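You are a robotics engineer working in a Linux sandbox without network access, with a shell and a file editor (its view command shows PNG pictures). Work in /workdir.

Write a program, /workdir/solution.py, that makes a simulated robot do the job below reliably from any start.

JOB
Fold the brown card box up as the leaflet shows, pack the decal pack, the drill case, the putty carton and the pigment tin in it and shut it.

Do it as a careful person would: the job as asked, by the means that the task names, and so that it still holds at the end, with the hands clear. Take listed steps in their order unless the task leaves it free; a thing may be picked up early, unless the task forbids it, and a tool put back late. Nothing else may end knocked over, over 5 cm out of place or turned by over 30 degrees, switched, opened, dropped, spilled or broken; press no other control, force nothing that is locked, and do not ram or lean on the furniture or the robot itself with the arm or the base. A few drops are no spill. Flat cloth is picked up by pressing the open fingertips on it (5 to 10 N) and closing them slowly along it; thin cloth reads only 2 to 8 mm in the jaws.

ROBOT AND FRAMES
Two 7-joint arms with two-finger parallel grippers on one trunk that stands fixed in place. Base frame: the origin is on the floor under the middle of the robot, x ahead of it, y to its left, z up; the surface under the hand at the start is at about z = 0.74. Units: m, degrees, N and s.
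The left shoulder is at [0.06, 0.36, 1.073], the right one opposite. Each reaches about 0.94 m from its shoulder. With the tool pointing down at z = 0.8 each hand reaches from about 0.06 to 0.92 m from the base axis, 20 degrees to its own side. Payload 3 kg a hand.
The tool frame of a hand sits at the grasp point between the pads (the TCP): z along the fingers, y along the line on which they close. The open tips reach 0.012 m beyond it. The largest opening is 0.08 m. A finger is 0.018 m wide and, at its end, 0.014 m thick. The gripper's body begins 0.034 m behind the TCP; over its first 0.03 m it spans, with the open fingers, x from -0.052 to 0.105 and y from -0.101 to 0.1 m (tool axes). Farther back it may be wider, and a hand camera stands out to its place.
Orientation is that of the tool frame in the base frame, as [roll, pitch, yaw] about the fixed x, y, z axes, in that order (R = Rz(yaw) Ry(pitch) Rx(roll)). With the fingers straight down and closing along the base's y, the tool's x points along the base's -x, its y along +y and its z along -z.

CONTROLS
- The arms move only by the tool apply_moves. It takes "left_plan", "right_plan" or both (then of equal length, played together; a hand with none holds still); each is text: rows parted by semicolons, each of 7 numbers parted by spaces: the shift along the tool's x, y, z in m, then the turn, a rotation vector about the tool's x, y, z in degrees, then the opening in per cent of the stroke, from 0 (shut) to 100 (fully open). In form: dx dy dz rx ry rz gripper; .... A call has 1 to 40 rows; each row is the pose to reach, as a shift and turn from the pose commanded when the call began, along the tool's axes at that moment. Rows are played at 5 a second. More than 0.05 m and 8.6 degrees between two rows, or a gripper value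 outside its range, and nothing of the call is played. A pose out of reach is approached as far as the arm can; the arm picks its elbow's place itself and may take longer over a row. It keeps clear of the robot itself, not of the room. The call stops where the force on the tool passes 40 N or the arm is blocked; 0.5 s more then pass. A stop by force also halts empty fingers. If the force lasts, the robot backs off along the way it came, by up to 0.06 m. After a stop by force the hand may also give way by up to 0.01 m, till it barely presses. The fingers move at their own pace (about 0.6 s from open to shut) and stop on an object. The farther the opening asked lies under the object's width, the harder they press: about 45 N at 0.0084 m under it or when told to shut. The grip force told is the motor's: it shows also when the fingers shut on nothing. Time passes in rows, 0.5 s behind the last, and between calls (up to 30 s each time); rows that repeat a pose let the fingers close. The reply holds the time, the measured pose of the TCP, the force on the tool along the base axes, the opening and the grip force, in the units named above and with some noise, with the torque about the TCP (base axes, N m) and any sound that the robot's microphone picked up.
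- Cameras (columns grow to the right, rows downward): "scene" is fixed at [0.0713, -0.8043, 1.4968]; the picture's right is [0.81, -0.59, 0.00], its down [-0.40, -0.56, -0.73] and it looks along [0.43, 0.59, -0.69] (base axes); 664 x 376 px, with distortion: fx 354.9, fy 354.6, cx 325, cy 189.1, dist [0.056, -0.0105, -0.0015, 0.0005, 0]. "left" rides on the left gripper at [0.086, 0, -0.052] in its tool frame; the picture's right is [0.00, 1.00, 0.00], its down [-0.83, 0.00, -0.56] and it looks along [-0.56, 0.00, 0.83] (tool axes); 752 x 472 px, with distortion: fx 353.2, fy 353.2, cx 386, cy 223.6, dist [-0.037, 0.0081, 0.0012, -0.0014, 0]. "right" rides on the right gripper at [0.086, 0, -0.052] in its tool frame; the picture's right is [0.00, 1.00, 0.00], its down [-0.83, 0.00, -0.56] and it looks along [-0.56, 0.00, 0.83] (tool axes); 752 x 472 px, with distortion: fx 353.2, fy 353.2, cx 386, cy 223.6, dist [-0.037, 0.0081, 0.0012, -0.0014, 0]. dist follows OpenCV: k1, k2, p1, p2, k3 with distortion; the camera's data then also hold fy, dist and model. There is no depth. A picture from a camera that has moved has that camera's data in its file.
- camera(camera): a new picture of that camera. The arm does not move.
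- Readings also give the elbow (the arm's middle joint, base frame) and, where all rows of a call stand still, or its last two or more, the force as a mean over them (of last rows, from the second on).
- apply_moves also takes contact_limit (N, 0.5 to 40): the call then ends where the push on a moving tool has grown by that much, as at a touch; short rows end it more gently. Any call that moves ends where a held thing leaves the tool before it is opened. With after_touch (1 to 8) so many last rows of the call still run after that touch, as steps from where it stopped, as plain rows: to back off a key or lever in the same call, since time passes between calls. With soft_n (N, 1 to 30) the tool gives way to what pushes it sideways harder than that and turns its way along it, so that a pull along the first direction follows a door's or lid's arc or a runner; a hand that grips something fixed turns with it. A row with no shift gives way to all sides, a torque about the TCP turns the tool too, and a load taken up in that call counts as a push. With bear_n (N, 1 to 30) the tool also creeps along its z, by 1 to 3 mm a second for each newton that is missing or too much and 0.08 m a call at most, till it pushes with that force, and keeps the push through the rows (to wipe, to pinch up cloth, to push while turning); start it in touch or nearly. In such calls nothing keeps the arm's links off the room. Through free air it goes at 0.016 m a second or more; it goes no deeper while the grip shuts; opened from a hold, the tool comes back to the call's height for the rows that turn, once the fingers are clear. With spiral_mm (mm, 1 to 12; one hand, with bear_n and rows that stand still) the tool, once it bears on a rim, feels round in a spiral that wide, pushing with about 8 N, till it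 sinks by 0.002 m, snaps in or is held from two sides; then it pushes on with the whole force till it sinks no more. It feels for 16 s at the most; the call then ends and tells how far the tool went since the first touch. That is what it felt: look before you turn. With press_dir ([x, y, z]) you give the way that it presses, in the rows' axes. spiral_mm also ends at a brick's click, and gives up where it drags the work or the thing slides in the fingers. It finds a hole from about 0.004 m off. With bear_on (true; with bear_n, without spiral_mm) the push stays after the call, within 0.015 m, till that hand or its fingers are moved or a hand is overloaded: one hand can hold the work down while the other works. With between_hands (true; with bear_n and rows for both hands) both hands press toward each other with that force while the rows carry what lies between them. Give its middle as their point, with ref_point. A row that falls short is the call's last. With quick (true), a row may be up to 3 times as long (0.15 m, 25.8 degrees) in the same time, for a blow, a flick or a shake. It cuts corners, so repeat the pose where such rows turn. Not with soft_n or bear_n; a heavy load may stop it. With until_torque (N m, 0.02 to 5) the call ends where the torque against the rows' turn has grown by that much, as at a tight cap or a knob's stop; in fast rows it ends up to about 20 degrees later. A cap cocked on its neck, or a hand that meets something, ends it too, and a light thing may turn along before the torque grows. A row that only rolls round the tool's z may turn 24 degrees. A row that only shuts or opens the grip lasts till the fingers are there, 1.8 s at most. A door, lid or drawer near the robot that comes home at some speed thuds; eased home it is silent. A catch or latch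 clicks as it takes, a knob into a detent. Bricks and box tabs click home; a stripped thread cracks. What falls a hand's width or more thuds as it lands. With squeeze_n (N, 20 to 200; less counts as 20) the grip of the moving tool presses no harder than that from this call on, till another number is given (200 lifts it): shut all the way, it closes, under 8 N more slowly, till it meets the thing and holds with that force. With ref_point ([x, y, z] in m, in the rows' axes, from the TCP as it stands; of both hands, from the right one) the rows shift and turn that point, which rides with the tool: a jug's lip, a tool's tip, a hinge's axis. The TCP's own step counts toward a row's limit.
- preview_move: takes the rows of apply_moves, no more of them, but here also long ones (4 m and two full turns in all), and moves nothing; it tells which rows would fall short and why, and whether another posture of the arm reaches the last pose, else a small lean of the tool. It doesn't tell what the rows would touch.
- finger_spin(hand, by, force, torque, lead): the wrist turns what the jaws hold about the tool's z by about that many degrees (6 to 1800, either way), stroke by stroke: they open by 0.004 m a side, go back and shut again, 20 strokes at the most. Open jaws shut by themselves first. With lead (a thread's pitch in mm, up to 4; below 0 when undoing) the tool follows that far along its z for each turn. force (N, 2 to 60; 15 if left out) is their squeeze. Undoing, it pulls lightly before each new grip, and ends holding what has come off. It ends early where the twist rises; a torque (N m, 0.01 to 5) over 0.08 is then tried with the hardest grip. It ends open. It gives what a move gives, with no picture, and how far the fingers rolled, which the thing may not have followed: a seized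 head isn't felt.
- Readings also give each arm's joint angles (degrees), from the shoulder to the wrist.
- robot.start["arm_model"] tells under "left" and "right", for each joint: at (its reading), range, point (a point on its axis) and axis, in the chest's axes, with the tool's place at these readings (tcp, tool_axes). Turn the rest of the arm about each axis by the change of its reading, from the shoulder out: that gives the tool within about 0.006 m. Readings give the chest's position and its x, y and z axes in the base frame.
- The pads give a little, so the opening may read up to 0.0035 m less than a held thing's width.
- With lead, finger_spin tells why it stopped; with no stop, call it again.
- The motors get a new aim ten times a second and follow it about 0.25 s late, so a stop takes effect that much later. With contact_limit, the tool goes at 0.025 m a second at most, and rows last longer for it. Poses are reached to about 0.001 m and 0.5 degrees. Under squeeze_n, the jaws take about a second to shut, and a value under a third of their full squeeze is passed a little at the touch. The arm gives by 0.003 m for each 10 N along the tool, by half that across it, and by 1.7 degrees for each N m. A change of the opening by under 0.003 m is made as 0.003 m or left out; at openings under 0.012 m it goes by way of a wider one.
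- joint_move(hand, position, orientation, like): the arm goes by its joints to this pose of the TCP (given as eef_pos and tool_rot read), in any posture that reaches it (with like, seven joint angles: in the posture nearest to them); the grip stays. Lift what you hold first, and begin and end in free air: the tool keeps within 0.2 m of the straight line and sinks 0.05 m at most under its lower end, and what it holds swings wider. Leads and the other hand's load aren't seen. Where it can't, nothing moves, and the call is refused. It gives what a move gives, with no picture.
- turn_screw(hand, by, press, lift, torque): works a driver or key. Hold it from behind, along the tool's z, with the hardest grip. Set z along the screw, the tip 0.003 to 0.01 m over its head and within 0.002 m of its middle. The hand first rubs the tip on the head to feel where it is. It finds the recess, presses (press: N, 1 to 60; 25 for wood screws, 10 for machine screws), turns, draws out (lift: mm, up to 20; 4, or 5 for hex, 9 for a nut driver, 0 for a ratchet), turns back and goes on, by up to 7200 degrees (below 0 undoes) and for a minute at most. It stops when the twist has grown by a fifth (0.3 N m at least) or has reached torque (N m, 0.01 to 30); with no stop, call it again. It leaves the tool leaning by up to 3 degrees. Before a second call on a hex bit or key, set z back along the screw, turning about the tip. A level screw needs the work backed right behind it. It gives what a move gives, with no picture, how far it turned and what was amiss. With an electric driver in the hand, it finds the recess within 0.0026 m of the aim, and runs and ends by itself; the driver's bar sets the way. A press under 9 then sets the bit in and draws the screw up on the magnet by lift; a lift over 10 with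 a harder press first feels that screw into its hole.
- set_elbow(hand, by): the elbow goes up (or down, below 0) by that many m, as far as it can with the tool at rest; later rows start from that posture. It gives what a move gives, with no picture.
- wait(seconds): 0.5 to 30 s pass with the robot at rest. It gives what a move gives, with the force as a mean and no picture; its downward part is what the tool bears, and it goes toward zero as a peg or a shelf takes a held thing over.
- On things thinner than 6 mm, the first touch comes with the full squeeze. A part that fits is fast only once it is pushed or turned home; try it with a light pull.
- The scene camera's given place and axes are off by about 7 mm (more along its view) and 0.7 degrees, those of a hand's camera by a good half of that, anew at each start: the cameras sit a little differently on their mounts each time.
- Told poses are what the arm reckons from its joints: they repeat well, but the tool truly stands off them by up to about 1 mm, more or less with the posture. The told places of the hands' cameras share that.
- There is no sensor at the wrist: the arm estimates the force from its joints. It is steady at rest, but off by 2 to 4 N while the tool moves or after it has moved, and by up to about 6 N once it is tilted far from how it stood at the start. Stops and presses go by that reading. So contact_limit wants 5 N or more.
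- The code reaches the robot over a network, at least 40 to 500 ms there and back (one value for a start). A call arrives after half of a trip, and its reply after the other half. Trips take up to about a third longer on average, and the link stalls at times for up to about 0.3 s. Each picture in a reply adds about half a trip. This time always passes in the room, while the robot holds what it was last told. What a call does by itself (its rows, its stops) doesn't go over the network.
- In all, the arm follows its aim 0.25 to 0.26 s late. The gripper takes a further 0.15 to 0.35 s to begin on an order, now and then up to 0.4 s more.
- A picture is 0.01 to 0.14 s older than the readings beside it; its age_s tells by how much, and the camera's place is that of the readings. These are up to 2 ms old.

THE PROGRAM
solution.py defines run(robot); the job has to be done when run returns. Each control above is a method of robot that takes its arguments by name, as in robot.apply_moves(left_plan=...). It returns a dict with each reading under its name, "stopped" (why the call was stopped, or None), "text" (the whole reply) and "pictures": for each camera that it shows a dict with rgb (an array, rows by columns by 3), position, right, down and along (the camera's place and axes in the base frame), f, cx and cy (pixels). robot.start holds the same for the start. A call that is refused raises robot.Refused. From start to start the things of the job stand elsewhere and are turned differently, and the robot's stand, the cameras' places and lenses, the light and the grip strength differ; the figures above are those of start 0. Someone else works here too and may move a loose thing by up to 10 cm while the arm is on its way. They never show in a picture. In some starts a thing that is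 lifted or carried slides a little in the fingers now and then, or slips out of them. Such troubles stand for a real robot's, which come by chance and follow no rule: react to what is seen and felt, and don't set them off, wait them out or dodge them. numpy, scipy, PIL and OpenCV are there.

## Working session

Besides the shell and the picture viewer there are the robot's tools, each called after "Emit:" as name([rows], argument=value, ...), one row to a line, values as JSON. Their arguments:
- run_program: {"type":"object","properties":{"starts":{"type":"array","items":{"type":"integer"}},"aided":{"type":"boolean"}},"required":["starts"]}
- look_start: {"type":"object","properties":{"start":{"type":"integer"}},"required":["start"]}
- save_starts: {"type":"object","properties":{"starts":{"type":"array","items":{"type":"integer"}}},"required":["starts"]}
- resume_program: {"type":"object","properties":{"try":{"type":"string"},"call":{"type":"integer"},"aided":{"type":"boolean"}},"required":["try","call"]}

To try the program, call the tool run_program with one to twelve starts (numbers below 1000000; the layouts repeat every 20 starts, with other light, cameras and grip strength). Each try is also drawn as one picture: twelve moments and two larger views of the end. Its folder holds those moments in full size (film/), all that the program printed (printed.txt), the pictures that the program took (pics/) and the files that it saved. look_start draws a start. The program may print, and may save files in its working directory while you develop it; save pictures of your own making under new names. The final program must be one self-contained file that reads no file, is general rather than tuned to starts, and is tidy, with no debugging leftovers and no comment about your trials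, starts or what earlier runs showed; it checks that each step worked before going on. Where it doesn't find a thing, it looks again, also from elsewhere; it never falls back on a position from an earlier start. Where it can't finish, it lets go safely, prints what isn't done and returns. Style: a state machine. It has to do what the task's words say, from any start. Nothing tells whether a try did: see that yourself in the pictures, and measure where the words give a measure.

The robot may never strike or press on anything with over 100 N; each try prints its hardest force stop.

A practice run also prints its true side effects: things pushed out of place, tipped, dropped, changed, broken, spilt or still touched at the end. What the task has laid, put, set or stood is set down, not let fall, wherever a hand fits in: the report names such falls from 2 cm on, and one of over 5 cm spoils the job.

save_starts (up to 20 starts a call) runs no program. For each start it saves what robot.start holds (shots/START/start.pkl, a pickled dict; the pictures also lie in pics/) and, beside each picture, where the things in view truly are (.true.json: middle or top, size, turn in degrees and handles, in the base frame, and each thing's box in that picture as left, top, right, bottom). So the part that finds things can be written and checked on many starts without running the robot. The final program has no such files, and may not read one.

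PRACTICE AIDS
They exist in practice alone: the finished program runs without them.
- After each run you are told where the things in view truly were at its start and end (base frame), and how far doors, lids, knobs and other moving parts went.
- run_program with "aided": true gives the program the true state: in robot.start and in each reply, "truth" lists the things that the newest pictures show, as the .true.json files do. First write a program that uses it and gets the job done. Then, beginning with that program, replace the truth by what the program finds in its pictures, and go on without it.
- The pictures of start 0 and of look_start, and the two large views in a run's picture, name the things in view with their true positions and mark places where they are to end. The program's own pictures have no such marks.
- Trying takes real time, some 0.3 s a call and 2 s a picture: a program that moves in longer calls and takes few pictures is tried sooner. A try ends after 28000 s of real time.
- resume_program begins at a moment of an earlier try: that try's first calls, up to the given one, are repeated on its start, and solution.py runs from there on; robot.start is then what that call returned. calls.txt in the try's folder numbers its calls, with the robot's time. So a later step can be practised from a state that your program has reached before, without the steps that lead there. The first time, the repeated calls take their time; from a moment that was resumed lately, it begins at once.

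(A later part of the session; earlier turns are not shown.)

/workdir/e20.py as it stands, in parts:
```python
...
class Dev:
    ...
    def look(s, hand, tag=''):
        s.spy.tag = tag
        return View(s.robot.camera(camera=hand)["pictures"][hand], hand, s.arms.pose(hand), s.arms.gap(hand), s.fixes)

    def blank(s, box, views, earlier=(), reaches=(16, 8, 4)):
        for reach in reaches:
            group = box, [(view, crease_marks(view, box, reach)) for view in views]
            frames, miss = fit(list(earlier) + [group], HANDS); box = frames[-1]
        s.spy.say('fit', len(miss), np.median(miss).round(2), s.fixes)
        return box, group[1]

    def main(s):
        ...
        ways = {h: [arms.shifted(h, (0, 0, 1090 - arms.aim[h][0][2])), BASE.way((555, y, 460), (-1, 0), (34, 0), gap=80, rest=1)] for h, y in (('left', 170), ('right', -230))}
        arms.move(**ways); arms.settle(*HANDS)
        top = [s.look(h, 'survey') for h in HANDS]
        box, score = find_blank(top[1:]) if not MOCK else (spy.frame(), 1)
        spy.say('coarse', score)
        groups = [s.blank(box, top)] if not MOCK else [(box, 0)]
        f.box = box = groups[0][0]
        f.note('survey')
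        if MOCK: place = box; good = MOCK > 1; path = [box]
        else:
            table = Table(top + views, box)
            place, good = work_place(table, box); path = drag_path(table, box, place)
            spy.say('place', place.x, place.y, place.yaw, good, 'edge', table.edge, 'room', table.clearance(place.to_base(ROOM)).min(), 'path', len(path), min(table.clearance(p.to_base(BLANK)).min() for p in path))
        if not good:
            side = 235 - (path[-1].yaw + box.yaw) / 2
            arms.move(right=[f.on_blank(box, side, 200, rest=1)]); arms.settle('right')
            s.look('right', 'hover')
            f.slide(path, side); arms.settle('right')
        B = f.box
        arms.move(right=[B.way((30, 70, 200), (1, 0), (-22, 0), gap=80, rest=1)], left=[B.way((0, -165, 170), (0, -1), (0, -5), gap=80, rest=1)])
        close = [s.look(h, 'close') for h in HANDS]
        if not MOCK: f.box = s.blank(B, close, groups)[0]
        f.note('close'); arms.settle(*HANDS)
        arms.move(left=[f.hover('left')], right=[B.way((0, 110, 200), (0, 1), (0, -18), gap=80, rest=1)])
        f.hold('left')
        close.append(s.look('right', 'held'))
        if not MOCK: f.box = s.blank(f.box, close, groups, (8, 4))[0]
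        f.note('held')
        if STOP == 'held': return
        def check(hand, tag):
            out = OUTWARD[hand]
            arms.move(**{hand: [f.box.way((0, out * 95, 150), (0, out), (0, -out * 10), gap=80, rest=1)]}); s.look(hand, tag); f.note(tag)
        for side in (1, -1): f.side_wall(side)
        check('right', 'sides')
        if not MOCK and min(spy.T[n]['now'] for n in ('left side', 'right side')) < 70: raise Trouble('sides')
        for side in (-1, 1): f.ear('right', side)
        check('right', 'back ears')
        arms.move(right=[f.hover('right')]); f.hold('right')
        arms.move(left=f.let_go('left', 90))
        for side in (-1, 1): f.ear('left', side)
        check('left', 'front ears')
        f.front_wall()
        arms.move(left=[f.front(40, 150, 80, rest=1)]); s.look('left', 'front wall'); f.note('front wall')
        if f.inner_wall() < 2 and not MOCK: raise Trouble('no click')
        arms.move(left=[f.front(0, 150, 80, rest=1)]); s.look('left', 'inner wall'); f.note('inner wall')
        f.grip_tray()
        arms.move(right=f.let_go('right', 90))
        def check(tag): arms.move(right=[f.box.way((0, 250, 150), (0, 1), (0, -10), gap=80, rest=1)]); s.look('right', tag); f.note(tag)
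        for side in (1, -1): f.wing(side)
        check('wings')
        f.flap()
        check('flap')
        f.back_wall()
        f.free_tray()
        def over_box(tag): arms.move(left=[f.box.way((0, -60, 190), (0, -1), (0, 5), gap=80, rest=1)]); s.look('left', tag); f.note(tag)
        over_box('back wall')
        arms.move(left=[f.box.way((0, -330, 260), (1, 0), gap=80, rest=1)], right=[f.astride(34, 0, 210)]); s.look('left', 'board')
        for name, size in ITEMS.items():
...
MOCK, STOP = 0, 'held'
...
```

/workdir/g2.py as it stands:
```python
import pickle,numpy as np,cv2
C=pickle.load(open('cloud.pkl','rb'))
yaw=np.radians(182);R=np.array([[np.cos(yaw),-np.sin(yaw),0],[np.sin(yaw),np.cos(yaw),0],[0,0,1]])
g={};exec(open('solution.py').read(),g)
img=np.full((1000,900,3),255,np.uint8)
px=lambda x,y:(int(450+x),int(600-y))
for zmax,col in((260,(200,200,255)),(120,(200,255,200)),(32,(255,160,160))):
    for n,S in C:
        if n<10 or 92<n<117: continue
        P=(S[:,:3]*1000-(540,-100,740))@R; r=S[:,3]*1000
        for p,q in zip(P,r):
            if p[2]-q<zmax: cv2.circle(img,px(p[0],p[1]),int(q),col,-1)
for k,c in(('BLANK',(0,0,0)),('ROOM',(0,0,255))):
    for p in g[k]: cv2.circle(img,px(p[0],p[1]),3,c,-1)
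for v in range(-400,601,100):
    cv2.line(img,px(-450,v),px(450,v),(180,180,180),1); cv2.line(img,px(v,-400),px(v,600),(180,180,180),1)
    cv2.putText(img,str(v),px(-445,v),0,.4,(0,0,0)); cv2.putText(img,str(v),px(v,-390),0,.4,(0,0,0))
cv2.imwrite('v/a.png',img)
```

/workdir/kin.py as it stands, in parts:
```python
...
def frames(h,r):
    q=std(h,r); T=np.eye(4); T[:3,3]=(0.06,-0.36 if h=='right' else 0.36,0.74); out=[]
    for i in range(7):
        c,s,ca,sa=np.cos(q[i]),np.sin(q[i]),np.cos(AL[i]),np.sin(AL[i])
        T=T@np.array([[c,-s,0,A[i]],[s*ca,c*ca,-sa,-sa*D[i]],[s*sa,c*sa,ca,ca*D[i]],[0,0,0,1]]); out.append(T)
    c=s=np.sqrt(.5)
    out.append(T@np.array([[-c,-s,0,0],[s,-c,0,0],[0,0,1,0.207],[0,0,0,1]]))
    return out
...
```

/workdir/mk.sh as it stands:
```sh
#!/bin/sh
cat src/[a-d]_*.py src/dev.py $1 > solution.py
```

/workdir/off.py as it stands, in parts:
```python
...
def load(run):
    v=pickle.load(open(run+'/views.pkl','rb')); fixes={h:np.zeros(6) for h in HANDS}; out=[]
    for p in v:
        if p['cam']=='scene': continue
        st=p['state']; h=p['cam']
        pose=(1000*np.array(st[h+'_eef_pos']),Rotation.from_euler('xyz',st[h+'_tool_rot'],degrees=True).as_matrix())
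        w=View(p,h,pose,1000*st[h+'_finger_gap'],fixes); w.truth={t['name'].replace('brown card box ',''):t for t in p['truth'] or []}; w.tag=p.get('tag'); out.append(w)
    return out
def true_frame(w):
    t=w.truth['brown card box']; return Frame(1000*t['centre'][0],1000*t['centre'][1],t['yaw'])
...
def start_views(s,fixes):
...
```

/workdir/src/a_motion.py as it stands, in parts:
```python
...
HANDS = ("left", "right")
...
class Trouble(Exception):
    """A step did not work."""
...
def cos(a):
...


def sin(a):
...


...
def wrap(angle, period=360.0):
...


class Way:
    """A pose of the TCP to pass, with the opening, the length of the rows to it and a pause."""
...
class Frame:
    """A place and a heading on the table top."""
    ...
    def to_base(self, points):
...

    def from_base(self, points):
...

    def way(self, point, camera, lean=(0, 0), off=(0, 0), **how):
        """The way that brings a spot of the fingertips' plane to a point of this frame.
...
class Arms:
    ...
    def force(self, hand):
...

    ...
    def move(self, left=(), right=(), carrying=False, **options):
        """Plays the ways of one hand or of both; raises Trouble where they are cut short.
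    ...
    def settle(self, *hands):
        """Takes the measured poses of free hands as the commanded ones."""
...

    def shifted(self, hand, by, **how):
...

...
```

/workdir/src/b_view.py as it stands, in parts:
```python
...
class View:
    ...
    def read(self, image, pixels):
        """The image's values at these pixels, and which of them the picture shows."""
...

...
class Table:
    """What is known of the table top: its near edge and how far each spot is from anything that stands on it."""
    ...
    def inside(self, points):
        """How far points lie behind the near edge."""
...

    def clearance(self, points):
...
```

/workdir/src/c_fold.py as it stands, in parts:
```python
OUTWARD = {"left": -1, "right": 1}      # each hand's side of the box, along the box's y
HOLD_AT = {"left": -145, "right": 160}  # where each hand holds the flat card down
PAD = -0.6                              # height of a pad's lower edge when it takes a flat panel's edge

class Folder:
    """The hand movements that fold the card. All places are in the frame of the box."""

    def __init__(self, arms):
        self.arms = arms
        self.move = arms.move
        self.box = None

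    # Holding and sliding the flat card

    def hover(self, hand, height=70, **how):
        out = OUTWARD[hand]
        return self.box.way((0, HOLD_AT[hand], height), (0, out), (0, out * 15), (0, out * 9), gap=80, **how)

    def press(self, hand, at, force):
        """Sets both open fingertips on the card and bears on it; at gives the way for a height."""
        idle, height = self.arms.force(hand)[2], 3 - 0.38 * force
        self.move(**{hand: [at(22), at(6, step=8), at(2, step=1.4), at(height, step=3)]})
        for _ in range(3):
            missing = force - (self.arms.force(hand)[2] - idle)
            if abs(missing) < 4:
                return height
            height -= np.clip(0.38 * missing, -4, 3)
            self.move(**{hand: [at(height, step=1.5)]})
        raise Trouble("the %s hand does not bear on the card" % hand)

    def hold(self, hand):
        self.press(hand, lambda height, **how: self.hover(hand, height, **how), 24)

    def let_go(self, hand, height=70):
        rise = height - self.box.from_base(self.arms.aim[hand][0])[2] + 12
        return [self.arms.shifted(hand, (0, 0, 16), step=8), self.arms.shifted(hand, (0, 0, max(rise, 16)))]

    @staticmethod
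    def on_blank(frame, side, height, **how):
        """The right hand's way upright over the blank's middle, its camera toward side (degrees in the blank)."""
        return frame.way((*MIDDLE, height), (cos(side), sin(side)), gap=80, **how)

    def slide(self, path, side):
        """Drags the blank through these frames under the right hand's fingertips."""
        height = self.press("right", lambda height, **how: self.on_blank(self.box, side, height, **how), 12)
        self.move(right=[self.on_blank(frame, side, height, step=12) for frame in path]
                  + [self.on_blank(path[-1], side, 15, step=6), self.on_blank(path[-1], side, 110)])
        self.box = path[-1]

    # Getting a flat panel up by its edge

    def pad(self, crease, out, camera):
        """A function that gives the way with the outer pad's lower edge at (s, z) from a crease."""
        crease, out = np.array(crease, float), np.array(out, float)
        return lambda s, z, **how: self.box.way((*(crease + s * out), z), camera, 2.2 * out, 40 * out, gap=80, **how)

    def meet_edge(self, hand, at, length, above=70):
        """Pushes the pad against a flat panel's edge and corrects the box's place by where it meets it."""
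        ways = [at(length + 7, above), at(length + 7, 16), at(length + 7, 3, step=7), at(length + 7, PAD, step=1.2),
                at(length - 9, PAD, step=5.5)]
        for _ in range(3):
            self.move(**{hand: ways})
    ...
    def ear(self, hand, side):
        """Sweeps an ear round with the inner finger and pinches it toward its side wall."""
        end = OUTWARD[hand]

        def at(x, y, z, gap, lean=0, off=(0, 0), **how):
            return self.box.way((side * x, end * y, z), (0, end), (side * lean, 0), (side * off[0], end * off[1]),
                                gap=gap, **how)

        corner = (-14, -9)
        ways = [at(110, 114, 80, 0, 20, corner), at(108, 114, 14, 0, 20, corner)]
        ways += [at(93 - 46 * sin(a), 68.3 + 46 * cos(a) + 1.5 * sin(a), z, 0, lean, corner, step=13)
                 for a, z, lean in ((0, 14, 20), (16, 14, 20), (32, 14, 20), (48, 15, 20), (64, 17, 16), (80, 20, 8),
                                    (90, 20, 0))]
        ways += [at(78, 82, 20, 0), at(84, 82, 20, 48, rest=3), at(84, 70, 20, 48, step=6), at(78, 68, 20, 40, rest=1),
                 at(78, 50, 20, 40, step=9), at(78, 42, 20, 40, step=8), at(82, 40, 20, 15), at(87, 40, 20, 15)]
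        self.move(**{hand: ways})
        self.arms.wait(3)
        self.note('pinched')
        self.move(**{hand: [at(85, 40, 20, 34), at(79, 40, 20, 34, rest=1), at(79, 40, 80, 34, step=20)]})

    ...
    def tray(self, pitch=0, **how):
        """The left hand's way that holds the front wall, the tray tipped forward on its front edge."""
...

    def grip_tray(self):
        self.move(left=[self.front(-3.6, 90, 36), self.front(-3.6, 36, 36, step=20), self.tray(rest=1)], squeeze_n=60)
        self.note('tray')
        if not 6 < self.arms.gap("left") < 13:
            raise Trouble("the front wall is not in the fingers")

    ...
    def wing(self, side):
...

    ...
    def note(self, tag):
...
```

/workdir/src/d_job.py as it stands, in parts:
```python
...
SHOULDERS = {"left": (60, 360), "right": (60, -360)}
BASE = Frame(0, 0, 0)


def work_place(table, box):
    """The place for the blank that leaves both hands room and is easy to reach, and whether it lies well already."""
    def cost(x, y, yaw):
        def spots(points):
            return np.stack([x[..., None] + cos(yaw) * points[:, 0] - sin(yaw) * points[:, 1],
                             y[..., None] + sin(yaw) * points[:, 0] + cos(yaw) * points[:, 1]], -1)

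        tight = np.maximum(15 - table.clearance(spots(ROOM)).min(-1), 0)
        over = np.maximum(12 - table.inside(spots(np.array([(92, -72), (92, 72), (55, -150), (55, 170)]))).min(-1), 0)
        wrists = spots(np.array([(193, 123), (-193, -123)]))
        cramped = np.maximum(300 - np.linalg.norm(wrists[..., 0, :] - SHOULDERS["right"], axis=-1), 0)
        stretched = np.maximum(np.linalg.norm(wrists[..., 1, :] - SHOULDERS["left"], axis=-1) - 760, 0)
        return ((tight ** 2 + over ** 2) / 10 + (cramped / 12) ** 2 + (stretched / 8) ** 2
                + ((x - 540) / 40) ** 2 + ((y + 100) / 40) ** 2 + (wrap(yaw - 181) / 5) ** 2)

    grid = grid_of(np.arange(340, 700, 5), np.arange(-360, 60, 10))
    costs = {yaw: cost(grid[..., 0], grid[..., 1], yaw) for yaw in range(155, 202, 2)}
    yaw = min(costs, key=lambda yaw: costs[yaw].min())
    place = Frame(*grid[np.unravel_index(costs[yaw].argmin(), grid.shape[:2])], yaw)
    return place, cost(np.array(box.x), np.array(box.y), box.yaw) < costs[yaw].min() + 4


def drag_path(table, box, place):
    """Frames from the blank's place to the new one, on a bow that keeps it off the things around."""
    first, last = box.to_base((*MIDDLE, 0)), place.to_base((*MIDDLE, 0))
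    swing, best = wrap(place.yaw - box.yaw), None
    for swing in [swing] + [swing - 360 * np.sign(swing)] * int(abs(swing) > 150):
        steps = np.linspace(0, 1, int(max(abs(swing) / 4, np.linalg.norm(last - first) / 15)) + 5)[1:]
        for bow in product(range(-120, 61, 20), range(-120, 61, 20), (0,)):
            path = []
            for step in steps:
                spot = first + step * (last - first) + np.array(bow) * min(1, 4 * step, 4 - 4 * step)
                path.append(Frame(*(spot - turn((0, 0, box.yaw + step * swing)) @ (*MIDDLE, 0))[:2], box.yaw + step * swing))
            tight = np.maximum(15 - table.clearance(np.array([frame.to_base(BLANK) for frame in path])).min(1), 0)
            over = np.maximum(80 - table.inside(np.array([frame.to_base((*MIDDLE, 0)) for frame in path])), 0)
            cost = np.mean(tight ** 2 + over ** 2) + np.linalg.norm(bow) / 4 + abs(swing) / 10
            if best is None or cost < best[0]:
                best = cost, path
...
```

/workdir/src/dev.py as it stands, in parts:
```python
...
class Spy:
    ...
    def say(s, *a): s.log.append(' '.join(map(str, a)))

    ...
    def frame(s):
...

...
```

View /workdir/v/a.png

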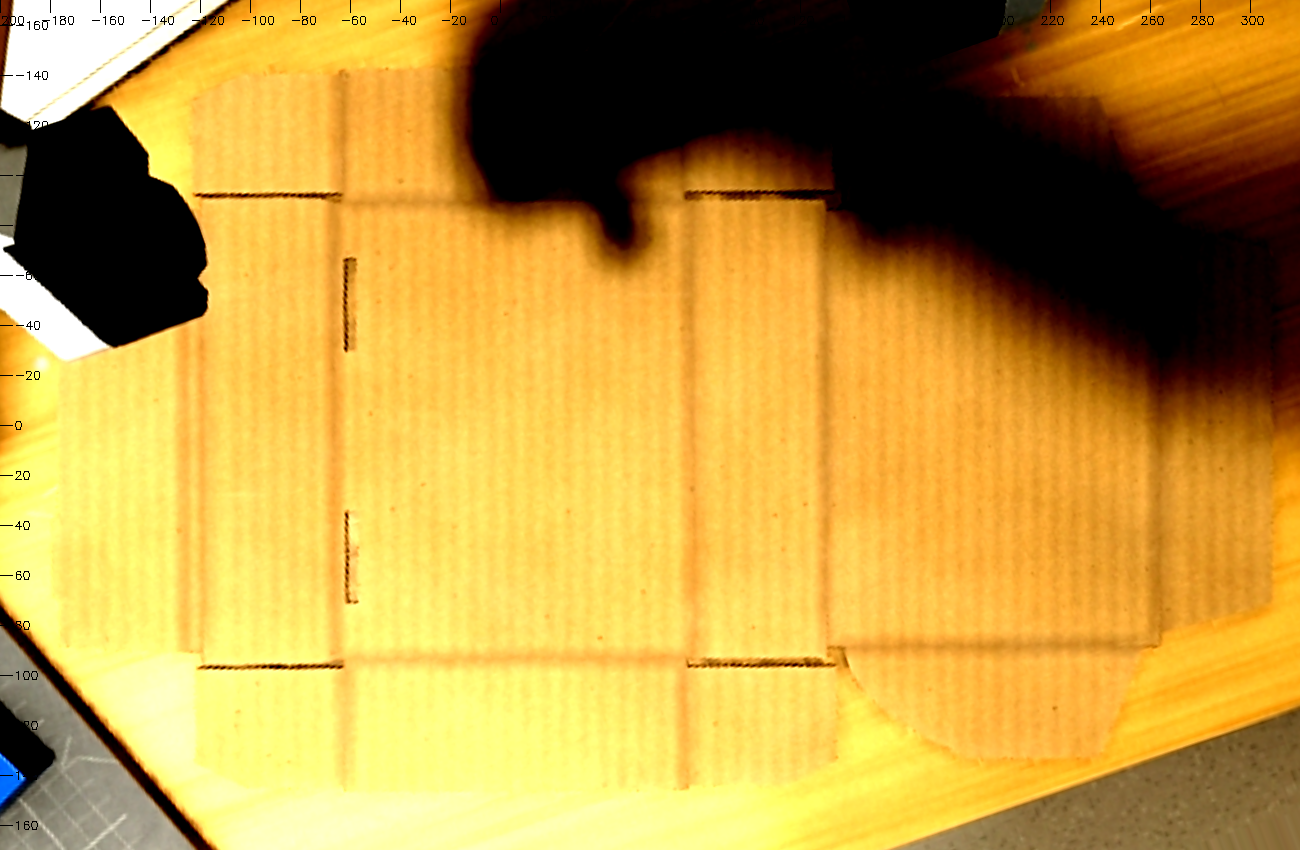

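```bash
cd /workdir && python3 - <<'E'
s=open('src/c_fold.py').read()
a=s.index('    # Holding and sliding the flat card'); b=s.index('    # Getting a flat panel up by its edge')
s=s[:a]+'''    # Holding and sliding the flat card

    def hover(self, hand, height=70, **how):
        out = OUTWARD[hand]
        return self.box.way((0, HOLD_AT[hand], height), (0, out), (0, out * 15), (0, out * 9), gap=80, **how)

    def hold(self, hand, force=24):
        """Sets both open fingertips on the card and bears on it."""
        idle, height = self.arms.force(hand)[2], 3 - 0.38 * force
        self.move(**{hand: [self.hover(hand, z, step=step) for z, step in ((22, 45), (6, 8), (2, 1.4), (height, 3))]})
        for _ in range(3):
            missing = force - (self.arms.force(hand)[2] - idle)
            if abs(missing) < 4:
                return
            height -= np.clip(0.38 * missing, -4, 3)
            self.move(**{hand: [self.hover(hand, height, step=1.5)]})
        raise Trouble("the %s hand does not bear on the card" % hand)

    def let_go(self, hand, height=70):
        rise = height - self.box.from_base(self.arms.aim[hand][0])[2] + 12
        return [self.arms.shifted(hand, (0, 0, 16), step=8), self.arms.shifted(hand, (0, 0, max(rise, 16)))]

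    def slide(self, path, cage):
        """Shuts the blank in between two fingertips, each in a notch of its outline, and takes it through these frames."""
        facing = np.radians(90 * round((180 - path[len(path) // 2].yaw) / 90))
        camera = np.round((np.cos(facing), np.sin(facing)))

        def at(hand, frame, height, loose=0, **how):
            side, (along_x, along_y, away) = cage[hand][0], NOTCHES[cage[hand][1]]
            x, y = np.add(along_x if camera[0] else along_y, np.multiply(away, loose))
            return frame.way((side * x, y, height), camera, gap=0, **how)

        self.move(**{hand: [at(hand, self.box, 130, 1)] for hand in HANDS})
        self.move(**{hand: [at(hand, self.box, 20, 1), at(hand, self.box, 5, 1, step=8),
                            at(hand, self.box, 1.2, 1, step=2), Way(*at(hand, self.box, 1.2, 0.6).pose),
                            Way(*at(hand, self.box, 1.2, 0.25).pose), at(hand, self.box, 1.2)]
                     + [at(hand, frame, 1.2) for frame in path + path[-1:]] for hand in HANDS})
        self.box = path[-1]
        self.move(**{hand: [at(hand, self.box, 4, 0.3), at(hand, self.box, 30, 0.6), at(hand, self.box, 110, 0.6)]
                     for hand in HANDS})

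'''.replace('Way(*at(hand, self.box, 1.2, 0.6).pose)','at(hand, self.box, 1.2, 0.6)').replace('Way(*at(hand, self.box, 1.2, 0.25).pose)','at(hand, self.box, 1.2, 0.25)')+s[b:]
s=s.replace('''PAD = -0.6 ''','''NOTCHES = {"front": ((97, -143.5), (102, -138.5), (12, -12)),      # where shut fingers fit into the blank's outline,
           "back": ((130, 143), (128.5, 138), (22, 10))}           # the camera along x or along y; the way out
PAD = -0.6 ''')
a=s.index('        def at(x, y, z, gap, lean=0, off=(0, 0), **how):'); b=s.index("        ways += [at(78, 82, 20, 0)")
s=s[:a]+'''        def at(x, y, z, gap, **how):
            return self.box.way((side * x, end * y, z), (0, end), gap=gap, **how)

        def on_ear(angle, z, off=1.5, **how):
            out = np.array([side * cos(min(angle + 8, 90)), end * sin(min(angle + 8, 90))])
            corner = (side * (91.5 - 46 * sin(angle) + off * cos(angle)), end * (68.3 + 46 * cos(angle) + off * sin(angle)), z)
            return self.box.way(corner, out, out * np.interp(angle, (50, 90), (5, 0)),
                                14 * side * end * np.array([-out[1], out[0]]) - 9 * out, gap=0, **how)

        ways = [on_ear(0, 80, 17), on_ear(0, 15, 15), on_ear(0, 15, step=7)]
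        ways += [on_ear(angle, np.interp(angle, (50, 90), (15, 20))) for angle in np.linspace(8.2, 90, 11)]
'''+s[b:]
s=s.replace('''    def grip_tray(self):''','''    def shift_tray(self, place):
        self.box = place
        self.move(left=[self.tray(step=12)])

    def grip_tray(self):''')
open('src/c_fold.py','w').write(s)

open('src/d_job.py','w').write('''

BASE = Frame(0, 0, 0)
SHOULDERS = {"left": np.array([60, 360]), "right": np.array([60, -360])}
MIDDLE = np.array([0, 58, 0])
LID = [(x * side, y) for side in (-1, 1) for x, y in ((92, -72), (92, 0), (92, 72), (132, 185), (132, 236), (70, 302))] + [
    (0, y) for y in range(-72, 303, 62)]
BLANK = LID + [(x * side, y) for side in (-1, 1) for x, y in ((45, -185), (86, -182), (50, -130), (95, -128), (135, -127),
                                                             (144, -108), (144, -55), (144, 0), (144, 55), (144, 108))]
# For each stage: the spots of the box's frame that have to be free, and those where the wrists come.
NEEDS = {
    "tray": (BLANK + [(-190, -45), (-190, -5), (-180, -100), (-180, 100), (0, -185), (0, -220), (-20, -245), (20, -245)],
             {"right": [(111, -25), (103, 100)], "left": [(-103, -100)]}),
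    "near wing": (LID + [(x, -170) for x in (-90, 0, 90)], {"right": [(170, 215)], "left": [(0, -60)]}),
    "far wing": (LID + [(x, -170) for x in (-90, 0, 90)] + [(-200, 195), (-200, 235), (0, 380)],
                 {"right": [(0, 215)], "left": [(0, -20)]})}


def spread(x, y, yaw, spots):
    """Where spots of the box come to lie for many places of it at once."""
    x, y, yaw = (np.asarray(value, float)[..., None] for value in (x, y, yaw))
    along, across = np.array(spots, float).T
    return np.stack([x + cos(yaw) * along - sin(yaw) * across, y + sin(yaw) * along + cos(yaw) * across], -1)


def strain(hand, spots):
    """By how much spots are too near to a shoulder or too far from it."""
    reach = np.linalg.norm(spots - SHOULDERS[hand], axis=-1)
    return np.maximum(np.maximum(285 - reach, reach - 765), 0)


def work_place(table, box, stage):
    """The place for the box that leaves the hands room and is easy to reach; None where it lies well enough."""
    room, wrists = NEEDS[stage]

    def cost(*place):
        tight = np.maximum(18 - table.clearance(spread(*place, room)).min(-1), 0)
        over = np.maximum(12 - table.inside(spread(*place, [(92, -72), (92, 72), (55, -150), (55, 170)])).min(-1), 0)
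        reach = sum(strain(hand, spread(*place, wrists[hand])).max(-1) for hand in HANDS)
        x, y, yaw = place
        if stage == "tray":
            liking = ((x - 540) / 50) ** 2 + ((y + 100) / 50) ** 2
        else:
            liking = ((x - box.x) / 50) ** 2 + ((y - box.y) / 50) ** 2 + (wrap(yaw - box.yaw) / 10) ** 2
        return (tight ** 2 + over ** 2) / 10 + (reach / 8) ** 2 + liking + (wrap(yaw - 181) / 7) ** 2

    places = np.meshgrid(np.arange(340, 700, 5), np.arange(-380, 40, 10), np.arange(158, 206, 3))
    costs = cost(*places)
    if cost(box.x, box.y, box.yaw) < costs.min() + 3:
        return None
    return Frame(*(values.flat[costs.argmin()] for values in places))


def slide_plan(table, box, place):
    """Frames toward the new place on a bow that keeps the blank off the things around, and the notches to take it by.

    Where the arms cannot go all the way with one pair of notches, the frames end early.
    """
    cages = [{"left": (side, first), "right": (-side, second)}
             for side in (1, -1) for first, second in (("front", "back"), ("back", "front"))]
    first, last, best = box.to_base(MIDDLE)[:2], place.to_base(MIDDLE)[:2], None
    swing = wrap(place.yaw - box.yaw)
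    for swing in [swing] + [swing - 360 * np.sign(swing)] * int(abs(swing) > 150):
        for bow in product(range(-120, 121, 20), repeat=2):
            length = np.linalg.norm(last - first) + 4 * np.linalg.norm(bow) + 3.3 * abs(swing)
            steps = np.linspace(0, 1, int(length / 22) + 3)
            yaws = box.yaw + swing * steps
            middles = first + np.outer(steps, last - first) + np.outer(4 * steps * (1 - steps), bow)
            poses = *(middles - spread(0, 0, yaws, [MIDDLE[:2]])[:, 0]).T, yaws
            tight = np.maximum(15 - table.clearance(spread(*poses, BLANK)).min(1), 0)
            over = np.maximum(80 - table.inside(middles), 0)
            strains = []
            for cage in cages:
                spots = {hand: spread(*poses, [np.multiply(NOTCHES[name][0], (side, 1))])[:, 0] for hand, (side, name) in cage.items()}
                strains.append(sum(strain(hand, spots[hand]) for hand in HANDS)
                               + np.maximum(spots["right"][:, 1] - spots["left"][:, 1] - 30, 0))
            cost = np.mean(tight ** 2 + over ** 2 + np.min(strains, 0) ** 2) + length / 20
            if best is None or cost < best[0]:
                best = cost, poses, np.array(strains)
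    _, poses, strains = best
    runs = np.cumprod(strains < strains.min(0) + 15, axis=1).sum(1)
    choice = np.argmax(runs - strains.mean(1) / 1000)
    return [Frame(*pose) for pose in zip(*poses)][1:max(2, runs[choice])], cages[choice]
''')

s=open('e20.py').read()
a=s.index("        if MOCK: place = box;"); b=s.index("        f.note('close'); arms.settle(*HANDS)")
s=s[:a]+'''        if not MOCK:
            table = Table(top + views, box)
            for _ in range(4):
                place = work_place(table, f.box, 'tray')
                if place is None: break
                path, cage = slide_plan(table, f.box, place)
                spy.say('place', place.x, place.y, place.yaw, 'edge', round(table.edge), 'room', table.clearance(spread(place.x, place.y, place.yaw, NEEDS['tray'][0])).min().round(),
                        'path', len(path), round(min(table.clearance(spread(p.x, p.y, p.yaw, BLANK)).min() for p in path)), 'to', np.round([path[-1].x, path[-1].y, path[-1].yaw]), cage)
                f.slide(path, cage); arms.settle(*HANDS)
                if abs(wrap(path[-1].yaw - place.yaw)) < 1: break
                arms.move(**{h: [BASE.way((480, y, 330), (-1, 0), (20, 0), gap=80, rest=1)] for h, y in (('left', 50), ('right', -280))})
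                f.box = s.blank(f.box, [s.look(h, 'between') for h in HANDS])[0]; f.note('between')
        B = f.box
        arms.move(right=[B.way((30, 70, 200), (1, 0), (-22, 0), gap=80, rest=1)], left=[B.way((0, -165, 170), (0, -1), (0, -5), gap=80, rest=1)])
        close = [s.look(h, 'close') for h in HANDS]
        f.note('slid')
        if not MOCK: f.box = s.blank(B, close, groups)[0]
'''+s[b:]
s=s.replace("""        for side in (1, -1): f.wing(side)
""","""        for side, stage in ((1, 'near wing'), (-1, 'far wing')):
            place = None if MOCK else work_place(table, f.box, stage)
            if place: spy.say(stage, place.x, place.y, place.yaw); f.shift_tray(place)
            f.wing(side)
""")
open('e20.py','w').write(s)
E
sed -i "s/^MOCK, STOP = .*/MOCK, STOP = 0, ''/" e20.py; ./mk.sh e20.py; python3 mock.py 13 540 -100 182 | cut -c1-300; python3 g2.py 2>&1 | tail -1
cat > t7.py <<'E'
from off import *
for f in ('src/c_fold.py','src/d_job.py'): exec(open(f).read())
for run in ['runs/055_start%d'%k for k in range(20,24)]+['runs/015_start%d'%k for k in (4,5,6,7,8,9)]:
    vs=load(run); k=int(run.split('start')[1])
    top=[v for v in vs if v.tag and 'survey' in v.tag] or vs[:2]
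    st=[v for v in vs if v.tag and v.tag.startswith('0 ')] or start_views(k,vs[0].fixes)
    box=true_frame([v for v in top if v.hand=='right'][0]); table=Table(top+st,box); t=time.time()
    print(run,np.round([box.x,box.y,box.yaw]),'edge',round(table.edge))
    for stage in NEEDS:
        p=work_place(table,box,stage) or box
        room,w=NEEDS[stage]; P=(p.x,p.y,p.yaw)
        print('   ',stage,np.round(P),'room %.0f'%table.clearance(spread(*P,room)).min(),[np.linalg.norm(spread(*P,w[h])-SHOULDERS[h],axis=-1).round() for h in HANDS])
        while stage=='tray' and p is not box:
            path,cage=slide_plan(table,box,p); box=path[-1]
            print('       path',len(path),np.round([box.x,box.y,box.yaw]),cage,round(min(table.clearance(spread(q.x,q.y,q.yaw,BLANK)).min() for q in path)))
            if abs(wrap(box.yaw-p.yaw))<.01 and abs(box.x-p.x)+abs(box.y-p.y)<.1: break
        box=p
    print('   ',round(time.time()-t,1))
E
python3 t7.py
```

```text
  MOCK call 43 rows 6 ik 0 hand 62 link 1 limit 53 
  MOCK call 44 rows 16 ik 0 hand 43 link 1 limit 53 
  MOCK call 46 rows 8 ik 0 hand 49 link 12 limit 59 
#3 3s survey; #6 7s slid; #6 7s close; #10 15s held; #13 30s held; #17 47s held; #20 50s sides; #22 62s pinched; #25 76s pinched; #28 80s back ears; #34 99s pinched; #37 113s pinched; #40 117s front ears; #42 130s gripped; #45 138s rolled; #48 142s front wall; #49 148s down; #50 150s shut; #51 152s 
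KeyError: 'ROOM'
runs/055_start20 [ 416. -226.  166.] edge 235
    tray [ 430 -280  185] room 15 [array([705.]), array([274., 278.])]
       path 7 [ 430. -280.  185.] {'left': (1, 'front'), 'right': (-1, 'back')} 16
    near wing [ 445 -290  185] room 73 [array([702.]), array([283.])]
    far wing [ 445 -290  182] room 18 [array([738.]), array([418.])]
    0.5
runs/055_start21 [ 464. -259. -153.] edge 276
    tray [ 485 -290  179] room 15 [array([765.]), array([329., 322.])]
       path 7 [ 485. -290. -181.] {'left': (1, 'front'), 'right': (-1, 'back')} 33
    near wing [ 485 -290  179] room 90 [array([728.]), array([289.])]
    far wing [ 485 -290  179] room 46 [array([760.]), array([445.])]
    0.5
runs/055_start22 [ 481. -178.  160.] edge 312
    tray [ 520 -170  182] room 20 [array([703.]), array([407., 371.])]
       path 8 [ 520. -170.  182.] {'left': (1, 'front'), 'right': (-1, 'back')} 25
    near wing [ 520 -170  182] room 49 [array([656.]), array([299.])]
    far wing [ 505 -170  182] room 18 [array([676.]), array([453.])]
    0.4
runs/055_start23 [ 437. -297.   -8.] edge 225
    tray [ 490 -180  179] room 17 [array([694.]), array([381., 335.])]
       path 10 [ 392. -287.  -57.] {'left': (-1, 'back'), 'right': (1, 'front')} 18
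       path 26 [ 490. -180. -181.] {'left': (-1, 'front'), 'right': (1, 'back')} 17
    near wing [ 505 -180  182] room 43 [array([653.]), array([286.])]
    far wing [ 505 -180  182] room 24 [array([684.]), array([454.])]
    0.6
runs/015_start4 [ 448. -187.  165.] edge 285
    tray [ 445 -160  182] room 17 [array([639.]), array([351., 301.])]
       path 5 [ 445. -160.  182.] {'left': (1, 'front'), 'right': (-1, 'back')} 19
    near wing [ 490 -170  185] room 43 [array([634.]), array([282.])]
    far wing [ 475 -170  182] room 19 [array([657.]), array([423.])]
    0.4
runs/015_start5 [ 502. -159.  161.] edge 290
    tray [ 500 -210  179] room 17 [array([721.]), array([374., 339.])]
       path 7 [ 500. -210.  179.] {'left': (1, 'front'), 'right': (-1, 'back')} 13
    near wing [ 500 -210  179] room 58 [array([674.]), array([273.])]
    far wing [ 500 -210  179] room 58 [array([705.]), array([441.])]
    0.3
runs/015_start6 [ 510. -171. -178.] edge 288
    tray [ 515 -230  185] room 18 [array([730.]), array([372., 362.])]
       path 5 [ 515. -230. -175.] {'left': (1, 'front'), 'right': (-1, 'back')} 26
    near wing [ 515 -230  185] room 84 [array([695.]), array([320.])]
    far wing [ 515 -230  185] room 29 [array([728.]), array([481.])]
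    0.3
runs/015_start7 [ 478. -149. -168.] edge 290
    tray [ 480 -160  179] room 19 [array([673.]), array([384., 331.])]
       path 4 [ 480. -160. -181.] {'left': (1, 'front'), 'right': (-1, 'back')} 38
    near wing [ 505 -160  182] room 76 [array([639.]), array([283.])]
    far wing [ 505 -160  182] room 76 [array([669.]), array([453.])]
    0.4
runs/015_start8 [ 523. -211. -160.] edge 290
    tray [ 535 -190  182] room 19 [array([728.]), array([410., 381.])]
       path 5 [ 535. -190. -178.] {'left': (1, 'front'), 'right': (-1, 'back')} 52
    near wing [ 535 -190  182] room 63 [array([681.]), array([317.])]
    far wing [ 535 -190  182] room 52 [array([711.]), array([485.])]
    0.5
runs/015_start9 [ 402.  -30. -156.] edge 245
    tray [ 450 -100  179] room 17 [array([613.]), array([401., 328.])]
       path 9 [ 450. -100. -181.] {'left': (1, 'front'), 'right': (-1, 'back')} 12
    near wing [485 -30 182] room 19 [array([536.]), array([284.])]
    far wing [435 -20 179] room 18 [array([520.]), array([392.])]
    0.4
```

```bash
cd /workdir && sed -i "s/^MOCK, STOP = .*/MOCK, STOP = 0, 'ears'/" e20.py && python3 - <<'E'
s=open('/workdir/e20.py').read()
s=s.replace("""        check('left', 'front ears')
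""","""        check('left', 'front ears')
        if STOP == 'ears': return
""")
open('/workdir/e20.py','w').write(s)
E
./mk.sh e20.py
```

```text
(no output)
```

Emit:
run_program(starts=[20,21,23], aided=true)

```text
start 20: the program ran to its end; ended at 13 s after 7 calls; force stops 1, the hardest at 40 N; side effects: goods board is still touched; picture: runs/057_start20/film.png
truly, at the start (base frame, m): brown card box middle [0.416, -0.226, 0.741], turned 166.0 degrees; decal pack middle [0.406, 0.125, 0.756], turned -54.0 degrees; brown card box inside top [0.415, -0.227, 0.743], turned 166.0 degrees; drill case middle [0.383, 0.053, 0.756], turned -45.0 degrees; putty carton middle [0.464, 0.162, 0.757], turned -47.0 degrees; pigment tin middle [0.299, 0.068, 0.757], turned -50.0 degrees; brown card box left side middle [0.53, -0.255, 0.741], turned to -0.0 degrees (shut 90.0, open 0.0); folded blue t-shirt middle [0.687, 0.341, 0.771], turned -89.0 degrees; brown card box left front ear middle [0.554, -0.16, 0.741], turned to -0.0 degrees (shut 90.0, open 0.0); brown card box left back ear middle [0.506, -0.349, 0.741], turned to 0.0 degrees (shut 90.0, open 0.0); brown card box front wall middle [0.44, -0.13, 0.741], turned to -0.0 degrees (shut 90.0, open 0.0); brown card box back wall middle [0.392, -0.321, 0.741], turned to -0.0 degrees (shut 90.0, open 0.0); box leaflet middle [0.741, -0.312, 0.873], turned -81.0 degrees; brown card box wall top middle [0.447, -0.101, 0.741], turned to -0.0 degrees (shut 90.0, open 0.0); folded blue t-shirt middle [0.697, 0.345, 0.75], turned -91.0 degrees; brown card box inner wall middle [0.454, -0.073, 0.741], turned to -0.0 degrees (shut 90.0, open 0.0)
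truly, at the end (base frame, m): brown card box middle [0.416, -0.226, 0.741], turned 166.0 degrees; brown card box inside top [0.415, -0.227, 0.743], turned 166.0 degrees; drill case middle [0.385, 0.047, 0.756], turned -44.0 degrees; pigment tin middle [0.301, 0.06, 0.757], turned -49.0 degrees; brown card box left lid wing middle [0.472, -0.44, 0.741], turned to 0.0 degrees (shut 90.0, open 0.0); brown card box right front ear middle [0.325, -0.102, 0.741], turned to -0.0 degrees (shut 90.0, open 0.0); brown card box left back ear middle [0.506, -0.349, 0.741], turned to 0.0 degrees (shut 90.0, open 0.0); brown card box inner wall middle [0.454, -0.073, 0.741], turned to -0.0 degrees (shut 90.0, open 0.0); brown card box wall top middle [0.447, -0.101, 0.741], turned to -0.0 degrees (shut 90.0, open 0.0); brown card box front wall middle [0.44, -0.13, 0.741], turned to -0.0 degrees (shut 90.0, open 0.0); brown card box lid middle [0.369, -0.411, 0.741], turned to 0.0 degrees (shut 90.0, open 0.0); brown card box back wall middle [0.392, -0.321, 0.741], turned to -0.0 degrees (shut 90.0, open 0.0); brown card box left side middle [0.53, -0.255, 0.741], turned to -0.0 degrees (shut 90.0, open 0.0); brown card box right side middle [0.301, -0.197, 0.741], turned to -0.0 degrees (shut 90.0, open 0.0); supplies board middle [0.395, 0.096, 0.744], turned -49.0 degrees; brown card box lid flap middle [0.347, -0.497, 0.741], turned to 0.0 degrees (shut 90.0, open 0.0)
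truly, parts that move: brown card box left side turns from 90 (shut) to 0 (open) degrees: -0 at the start, -0 to -0 on the way, -0 at the end; brown card box left front ear turns from 90 (shut) to 0 (open) degrees: -0 at the start, -0 to -0 on the way, -0 at the end; brown card box left back ear turns from 90 (shut) to 0 (open) degrees: 0 at the start, 0 to 0 on the way, 0 at the end; brown card box front wall turns from 90 (shut) to 0 (open) degrees: -0 at the start, -0 to -0 on the way, -0 at the end; brown card box back wall turns from 90 (shut) to 0 (open) degrees: -0 at the start, -0 to -0 on the way, -0 at the end; brown card box wall top turns from 90 (shut) to 0 (open) degrees: -0 at the start, -0 to -0 on the way, -0 at the end; brown card box inner wall turns from 90 (shut) to 0 (open) degrees: -0 at the start, -0 to -0 on the way, -0 at the end; brown card box left lid wing turns from 90 (shut) to 0 (open) degrees: 0 at the start, 0 to 0 on the way, 0 at the end
a move ended early (stopped in row 10 (left hand): the force on the tool passed its limit at 40 N (the readings are from after the stop))

start 21: the program ran to its end; ended at 64 s after 25 calls; force stops 0; side effects: swap box inner is still touched; picture: runs/057_start21/film.png
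truly, at the start (base frame, m): brown card box middle [0.464, -0.259, 0.741], turned -153.0 degrees; decal pack middle [0.507, 0.065, 0.756], turned -101.0 degrees; brown card box inside top [0.465, -0.261, 0.743], turned -153.0 degrees; drill case middle [0.439, 0.033, 0.756], turned -92.0 degrees; putty carton middle [0.574, 0.047, 0.757], turned -94.0 degrees; pigment tin middle [0.392, 0.105, 0.757], turned -97.0 degrees; brown card box left back ear middle [0.613, -0.294, 0.741], turned to 0.0 degrees (shut 90.0, open 0.0); brown card box back wall middle [0.508, -0.347, 0.741], turned to -0.0 degrees (shut 90.0, open 0.0); brown card box left lid wing middle [0.646, -0.385, 0.741], turned to 0.0 degrees (shut 90.0, open 0.0); box leaflet middle [0.791, -0.256, 0.873], turned -83.0 degrees; brown card box lid middle [0.549, -0.43, 0.741], turned to 0.0 degrees (shut 90.0, open 0.0); brown card box left side middle [0.57, -0.206, 0.741], turned to -0.0 degrees (shut 90.0, open 0.0); brown card box lid flap middle [0.589, -0.509, 0.741], turned to 0.0 degrees (shut 90.0, open 0.0); brown card box right back ear middle [0.402, -0.399, 0.741], turned to 0.0 degrees (shut 90.0, open 0.0); brown card box right lid wing middle [0.455, -0.481, 0.741], turned to 0.0 degrees (shut 90.0, open 0.0); supplies board middle [0.482, 0.058, 0.744], turned -97.0 degrees
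truly, at the end (base frame, m): brown card box middle [0.49, -0.287, 0.742], turned -174.0 degrees; brown card box inside top [0.49, -0.289, 0.743], turned -174.0 degrees; drill case middle [0.439, 0.033, 0.756], turned -92.0 degrees; pigment tin middle [0.392, 0.105, 0.757], turned -97.0 degrees; brown card box wall top middle [0.477, -0.159, 0.741], turned to -0.7 degrees (shut 90.0, open 0.0); brown card box inner wall middle [0.474, -0.13, 0.741], turned to 0.8 degrees (shut 90.0, open 0.0); brown card box front wall middle [0.48, -0.189, 0.741], turned to -0.0 degrees (shut 90.0, open 0.0); brown card box left front ear middle [0.578, -0.18, 0.767], turned to -9.3 degrees (shut 90.0, open 0.0); brown card box right front ear middle [0.362, -0.202, 0.742], turned to 0.4 degrees (shut 90.0, open 0.0); brown card box back wall middle [0.5, -0.385, 0.742], turned to -0.0 degrees (shut 90.0, open 0.0); brown card box left side middle [0.583, -0.277, 0.768], turned to 84.8 degrees (shut 90.0, open 0.0); brown card box left back ear middle [0.598, -0.373, 0.767], turned to -9.5 degrees (shut 90.0, open 0.0); brown card box right side middle [0.372, -0.299, 0.742], turned to 0.0 degrees (shut 90.0, open 0.0); brown card box lid middle [0.509, -0.477, 0.742], turned to 0.0 degrees (shut 90.0, open 0.0); brown card box right back ear middle [0.382, -0.396, 0.742], turned to 0.1 degrees (shut 90.0, open 0.0); supplies board middle [0.482, 0.058, 0.744], turned -97.0 degrees
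truly, parts that move: brown card box left back ear turns from 90 (shut) to 0 (open) degrees: 0 at the start, -27.6 to 0.1 on the way, -9.5 at the end; brown card box back wall turns from 90 (shut) to 0 (open) degrees: -0 at the start, -0.1 to -0 on the way, -0 at the end; brown card box left lid wing turns from 90 (shut) to 0 (open) degrees: 0 at the start, 0 to 0 on the way, -0 at the end; brown card box lid turns from 90 (shut) to 0 (open) degrees: 0 at the start, 0 to 0 on the way, 0 at the end; brown card box left side turns from 90 (shut) to 0 (open) degrees: -0 at the start, -0 to 148.1 on the way, 84.8 at the end; brown card box lid flap turns from 90 (shut) to 0 (open) degrees: 0 at the start, 0 to 0 on the way, 0 at the end; brown card box right back ear turns from 90 (shut) to 0 (open) degrees: 0 at the start, 0 to 0.1 on the way, 0.1 at the end; brown card box right lid wing turns from 90 (shut) to 0 (open) degrees: 0 at the start, 0 to 0 on the way, 0 at the end
sides

start 23: the program ran to its end; ended at 29 s after 12 calls; force stops 0; side effects: none; picture: runs/057_start23/film.png
truly, at the start (base frame, m): brown card box middle [0.437, -0.297, 0.741], turned -8.0 degrees; decal pack middle [0.392, 0.14, 0.756], turned 168.0 degrees; brown card box inside top [0.437, -0.295, 0.743], turned -8.0 degrees; drill case middle [0.362, 0.209, 0.756], turned 177.0 degrees; putty carton middle [0.373, 0.074, 0.757], turned 175.0 degrees; pigment tin middle [0.434, 0.254, 0.757], turned 172.0 degrees; supplies board middle [0.386, 0.165, 0.744], turned 172.0 degrees; box leaflet middle [0.8, -0.192, 0.873], turned -82.0 degrees; brown card box right back ear middle [0.568, -0.218, 0.741], turned to 0.0 degrees (shut 90.0, open 0.0);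 brown card box right side middle [0.553, -0.314, 0.741], turned to -0.0 degrees (shut 90.0, open 0.0); folded blue t-shirt middle [0.687, 0.341, 0.771], turned -89.0 degrees; brown card box right front ear middle [0.539, -0.411, 0.741], turned to -0.0 degrees (shut 90.0, open 0.0); brown card box right lid wing middle [0.571, -0.121, 0.741], turned to 0.0 degrees (shut 90.0, open 0.0); brown card box lid flap middle [0.478, -0.02, 0.741], turned to 0.0 degrees (shut 90.0, open 0.0); brown card box back wall middle [0.451, -0.2, 0.741], turned to -0.0 degrees (shut 90.0, open 0.0); folded blue t-shirt middle [0.697, 0.345, 0.75], turned -91.0 degrees
truly, at the end (base frame, m): brown card box middle [0.394, -0.288, 0.742], turned -53.0 degrees; decal pack middle [0.392, 0.14, 0.756], turned 168.0 degrees; brown card box inside top [0.395, -0.287, 0.743], turned -53.0 degrees; drill case middle [0.362, 0.209, 0.756], turned 177.0 degrees; putty carton middle [0.373, 0.074, 0.757], turned 175.0 degrees; pigment tin middle [0.434, 0.254, 0.757], turned 172.0 degrees; brown card box right back ear middle [0.543, -0.323, 0.742], turned to 0.0 degrees (shut 90.0, open 0.0); brown card box left front ear middle [0.245, -0.253, 0.742], turned to 0.0 degrees (shut 90.0, open 0.0); brown card box right lid wing middle [0.613, -0.256, 0.742], turned to 0.0 degrees (shut 90.0, open 0.0); brown card box wall top middle [0.292, -0.366, 0.741], turned to -0.0 degrees (shut 90.0, open 0.0); brown card box inner wall middle [0.269, -0.384, 0.742], turned to 0.1 degrees (shut 90.0, open 0.0); brown card box front wall middle [0.316, -0.348, 0.742], turned to -0.0 degrees (shut 90.0, open 0.0); brown card box left side middle [0.322, -0.194, 0.742], turned to 0.0 degrees (shut 90.0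, open 0.0); brown card box right side middle [0.465, -0.382, 0.742], turned to 0.1 degrees (shut 90.0, open 0.0); brown card box back wall middle [0.472, -0.229, 0.741], turned to 0.0 degrees (shut 90.0, open 0.0); brown card box lid middle [0.546, -0.172, 0.741], turned to 0.0 degrees (shut 90.0, open 0.0)
truly, parts that move: brown card box right back ear turns from 90 (shut) to 0 (open) degrees: 0 at the start, 0 to 0 on the way, 0 at the end; brown card box right side turns from 90 (shut) to 0 (open) degrees: -0 at the start, -0 to 0.1 on the way, 0.1 at the end; brown card box right front ear turns from 90 (shut) to 0 (open) degrees: -0 at the start, -0 to -0 on the way, 0 at the end; brown card box right lid wing turns from 90 (shut) to 0 (open) degrees: 0 at the start, 0 to 0 on the way, 0 at the end; brown card box lid flap turns from 90 (shut) to 0 (open) degrees: 0 at the start, 0 to 0 on the way, 0 at the end; brown card box back wall turns from 90 (shut) to 0 (open) degrees: -0 at the start, -0 to -0 on the way, 0 at the end; brown card box left back ear turns from 90 (shut) to 0 (open) degrees: 0 at the start, 0 to 1 on the way, 1 at the end; brown card box left lid wing turns from 90 (shut) to 0 (open) degrees: 0 at the start, 0 to 0 on the way, -0 at the end
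a move ended early (out of reach)
```

```bash
cd /workdir; for d in $(ls -d runs/057*); do echo $d; grep -v ^fit $d/log.txt | cut -c1-220; done
```

```text
runs/057_start20
coarse 0.9492
#3 2s survey l[-39 -419 460] g80 F[1 -1 1] r[-139 -31 459] g80 F[-2 1 -1] | box [-2.4 -0.5 0.4] 
place 430 -280 185 edge 240 room 15.0 path 7 12 to [ 430. -280.  185.] {'left': (1, 'front'), 'right': (-1, 'back')}
   >> 5 ['stopped in row 10 (left hand): the force on the tool passed its limit at 40 N (the readings are from after the stop); the commande']
a move ended early (stopped in row 10 (left hand): the force on the tool passed its limit at 40 N (the readings are from after the stop))
#5 12s trouble l[105 -150 9] g10 F[1 0 4] r[-142 147 2] g0 F[1 0 0]
runs/057_start21
coarse 0.9597039
#3 2s survey l[-276 -344 461] g80 F[-1 1 -2] r[-97 14 460] g80 F[2 -1 0] | box [-3.3 -0.4 0.6] 
place 490 -290 185 edge 290 room 17.0 path 6 36 to [ 490. -290.  185.] {'left': (1, 'front'), 'right': (-1, 'back')}
#9 20s slid l[0 -164 170] g80 F[0 0 0] r[29 70 199] g80 F[2 2 0] | box [0.7 -3.1 0. ] 
#9 20s close | box [-0.9 -1.1 -0.2] 
#13 27s held l[0 -134 4] g80 F[3 -4 22] r[1 114 201] g80 F[2 0 0] | box [-0.2 0.7 -0.4] 
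#14 31s edge shift -4.7 back 4.3 l[2 -134 5] g80 F[-2 -3 21] r[105 -24 2] g80 F[13 3 6]
#16 43s held l[0 -133 5] g79 F[-6 -1 19] r[14 -25 17] g80 F[1 1 2] | box [-5.5 0.6 1.6] 
#18 49s edge shift -3.8 back 5.2 l[2 -133 4] g79 F[4 -3 22] r[-105 -21 3] g80 F[-10 6 0] | box [-1.3 0.9 0.6] 
#20 60s held r[-18 -25 24] g80 F[-2 2 14] S-=148 eb-=-28 ef-=-27 | box [0.7 0.7 0.6] 
#23 64s sides r[0 95 150] g80 F[0 -1 1] S-=85 eb-=-10 ef-=-9
sides
#23 64s trouble
runs/057_start23
coarse 0.98187405
#3 2s survey l[49 485 461] g80 F[-1 1 1] r[108 89 460] g80 F[-1 1 0] | box [1.5 5.5 0.5] 
place 485 -180 179 edge 240 room 19.0 path 9 18 to [ 391. -293.  306.] {'left': (-1, 'back'), 'right': (1, 'front')}
#9 23s between l[-217 277 331] g80 F[0 0 0] r[47 80 330] g80 F[-1 0 0] | box [-0.5 6.1 -0.3] 
place 485 -180 179 edge 240 room 19.0 path 27 15 to [ 485. -180.  179.] {'left': (-1, 'front'), 'right': (1, 'back')}
   >> 10 ['left hand out of reach, approached as far as the arm can: row 11 (row 11: the arm would meet the other arm; short by 0.026 m and 2']
a move ended early (out of reach)
#10 28s trouble l[-120 -128 141] g0 F[1 -1 0] r[151 149 130] g0 F[0 0 0]
```

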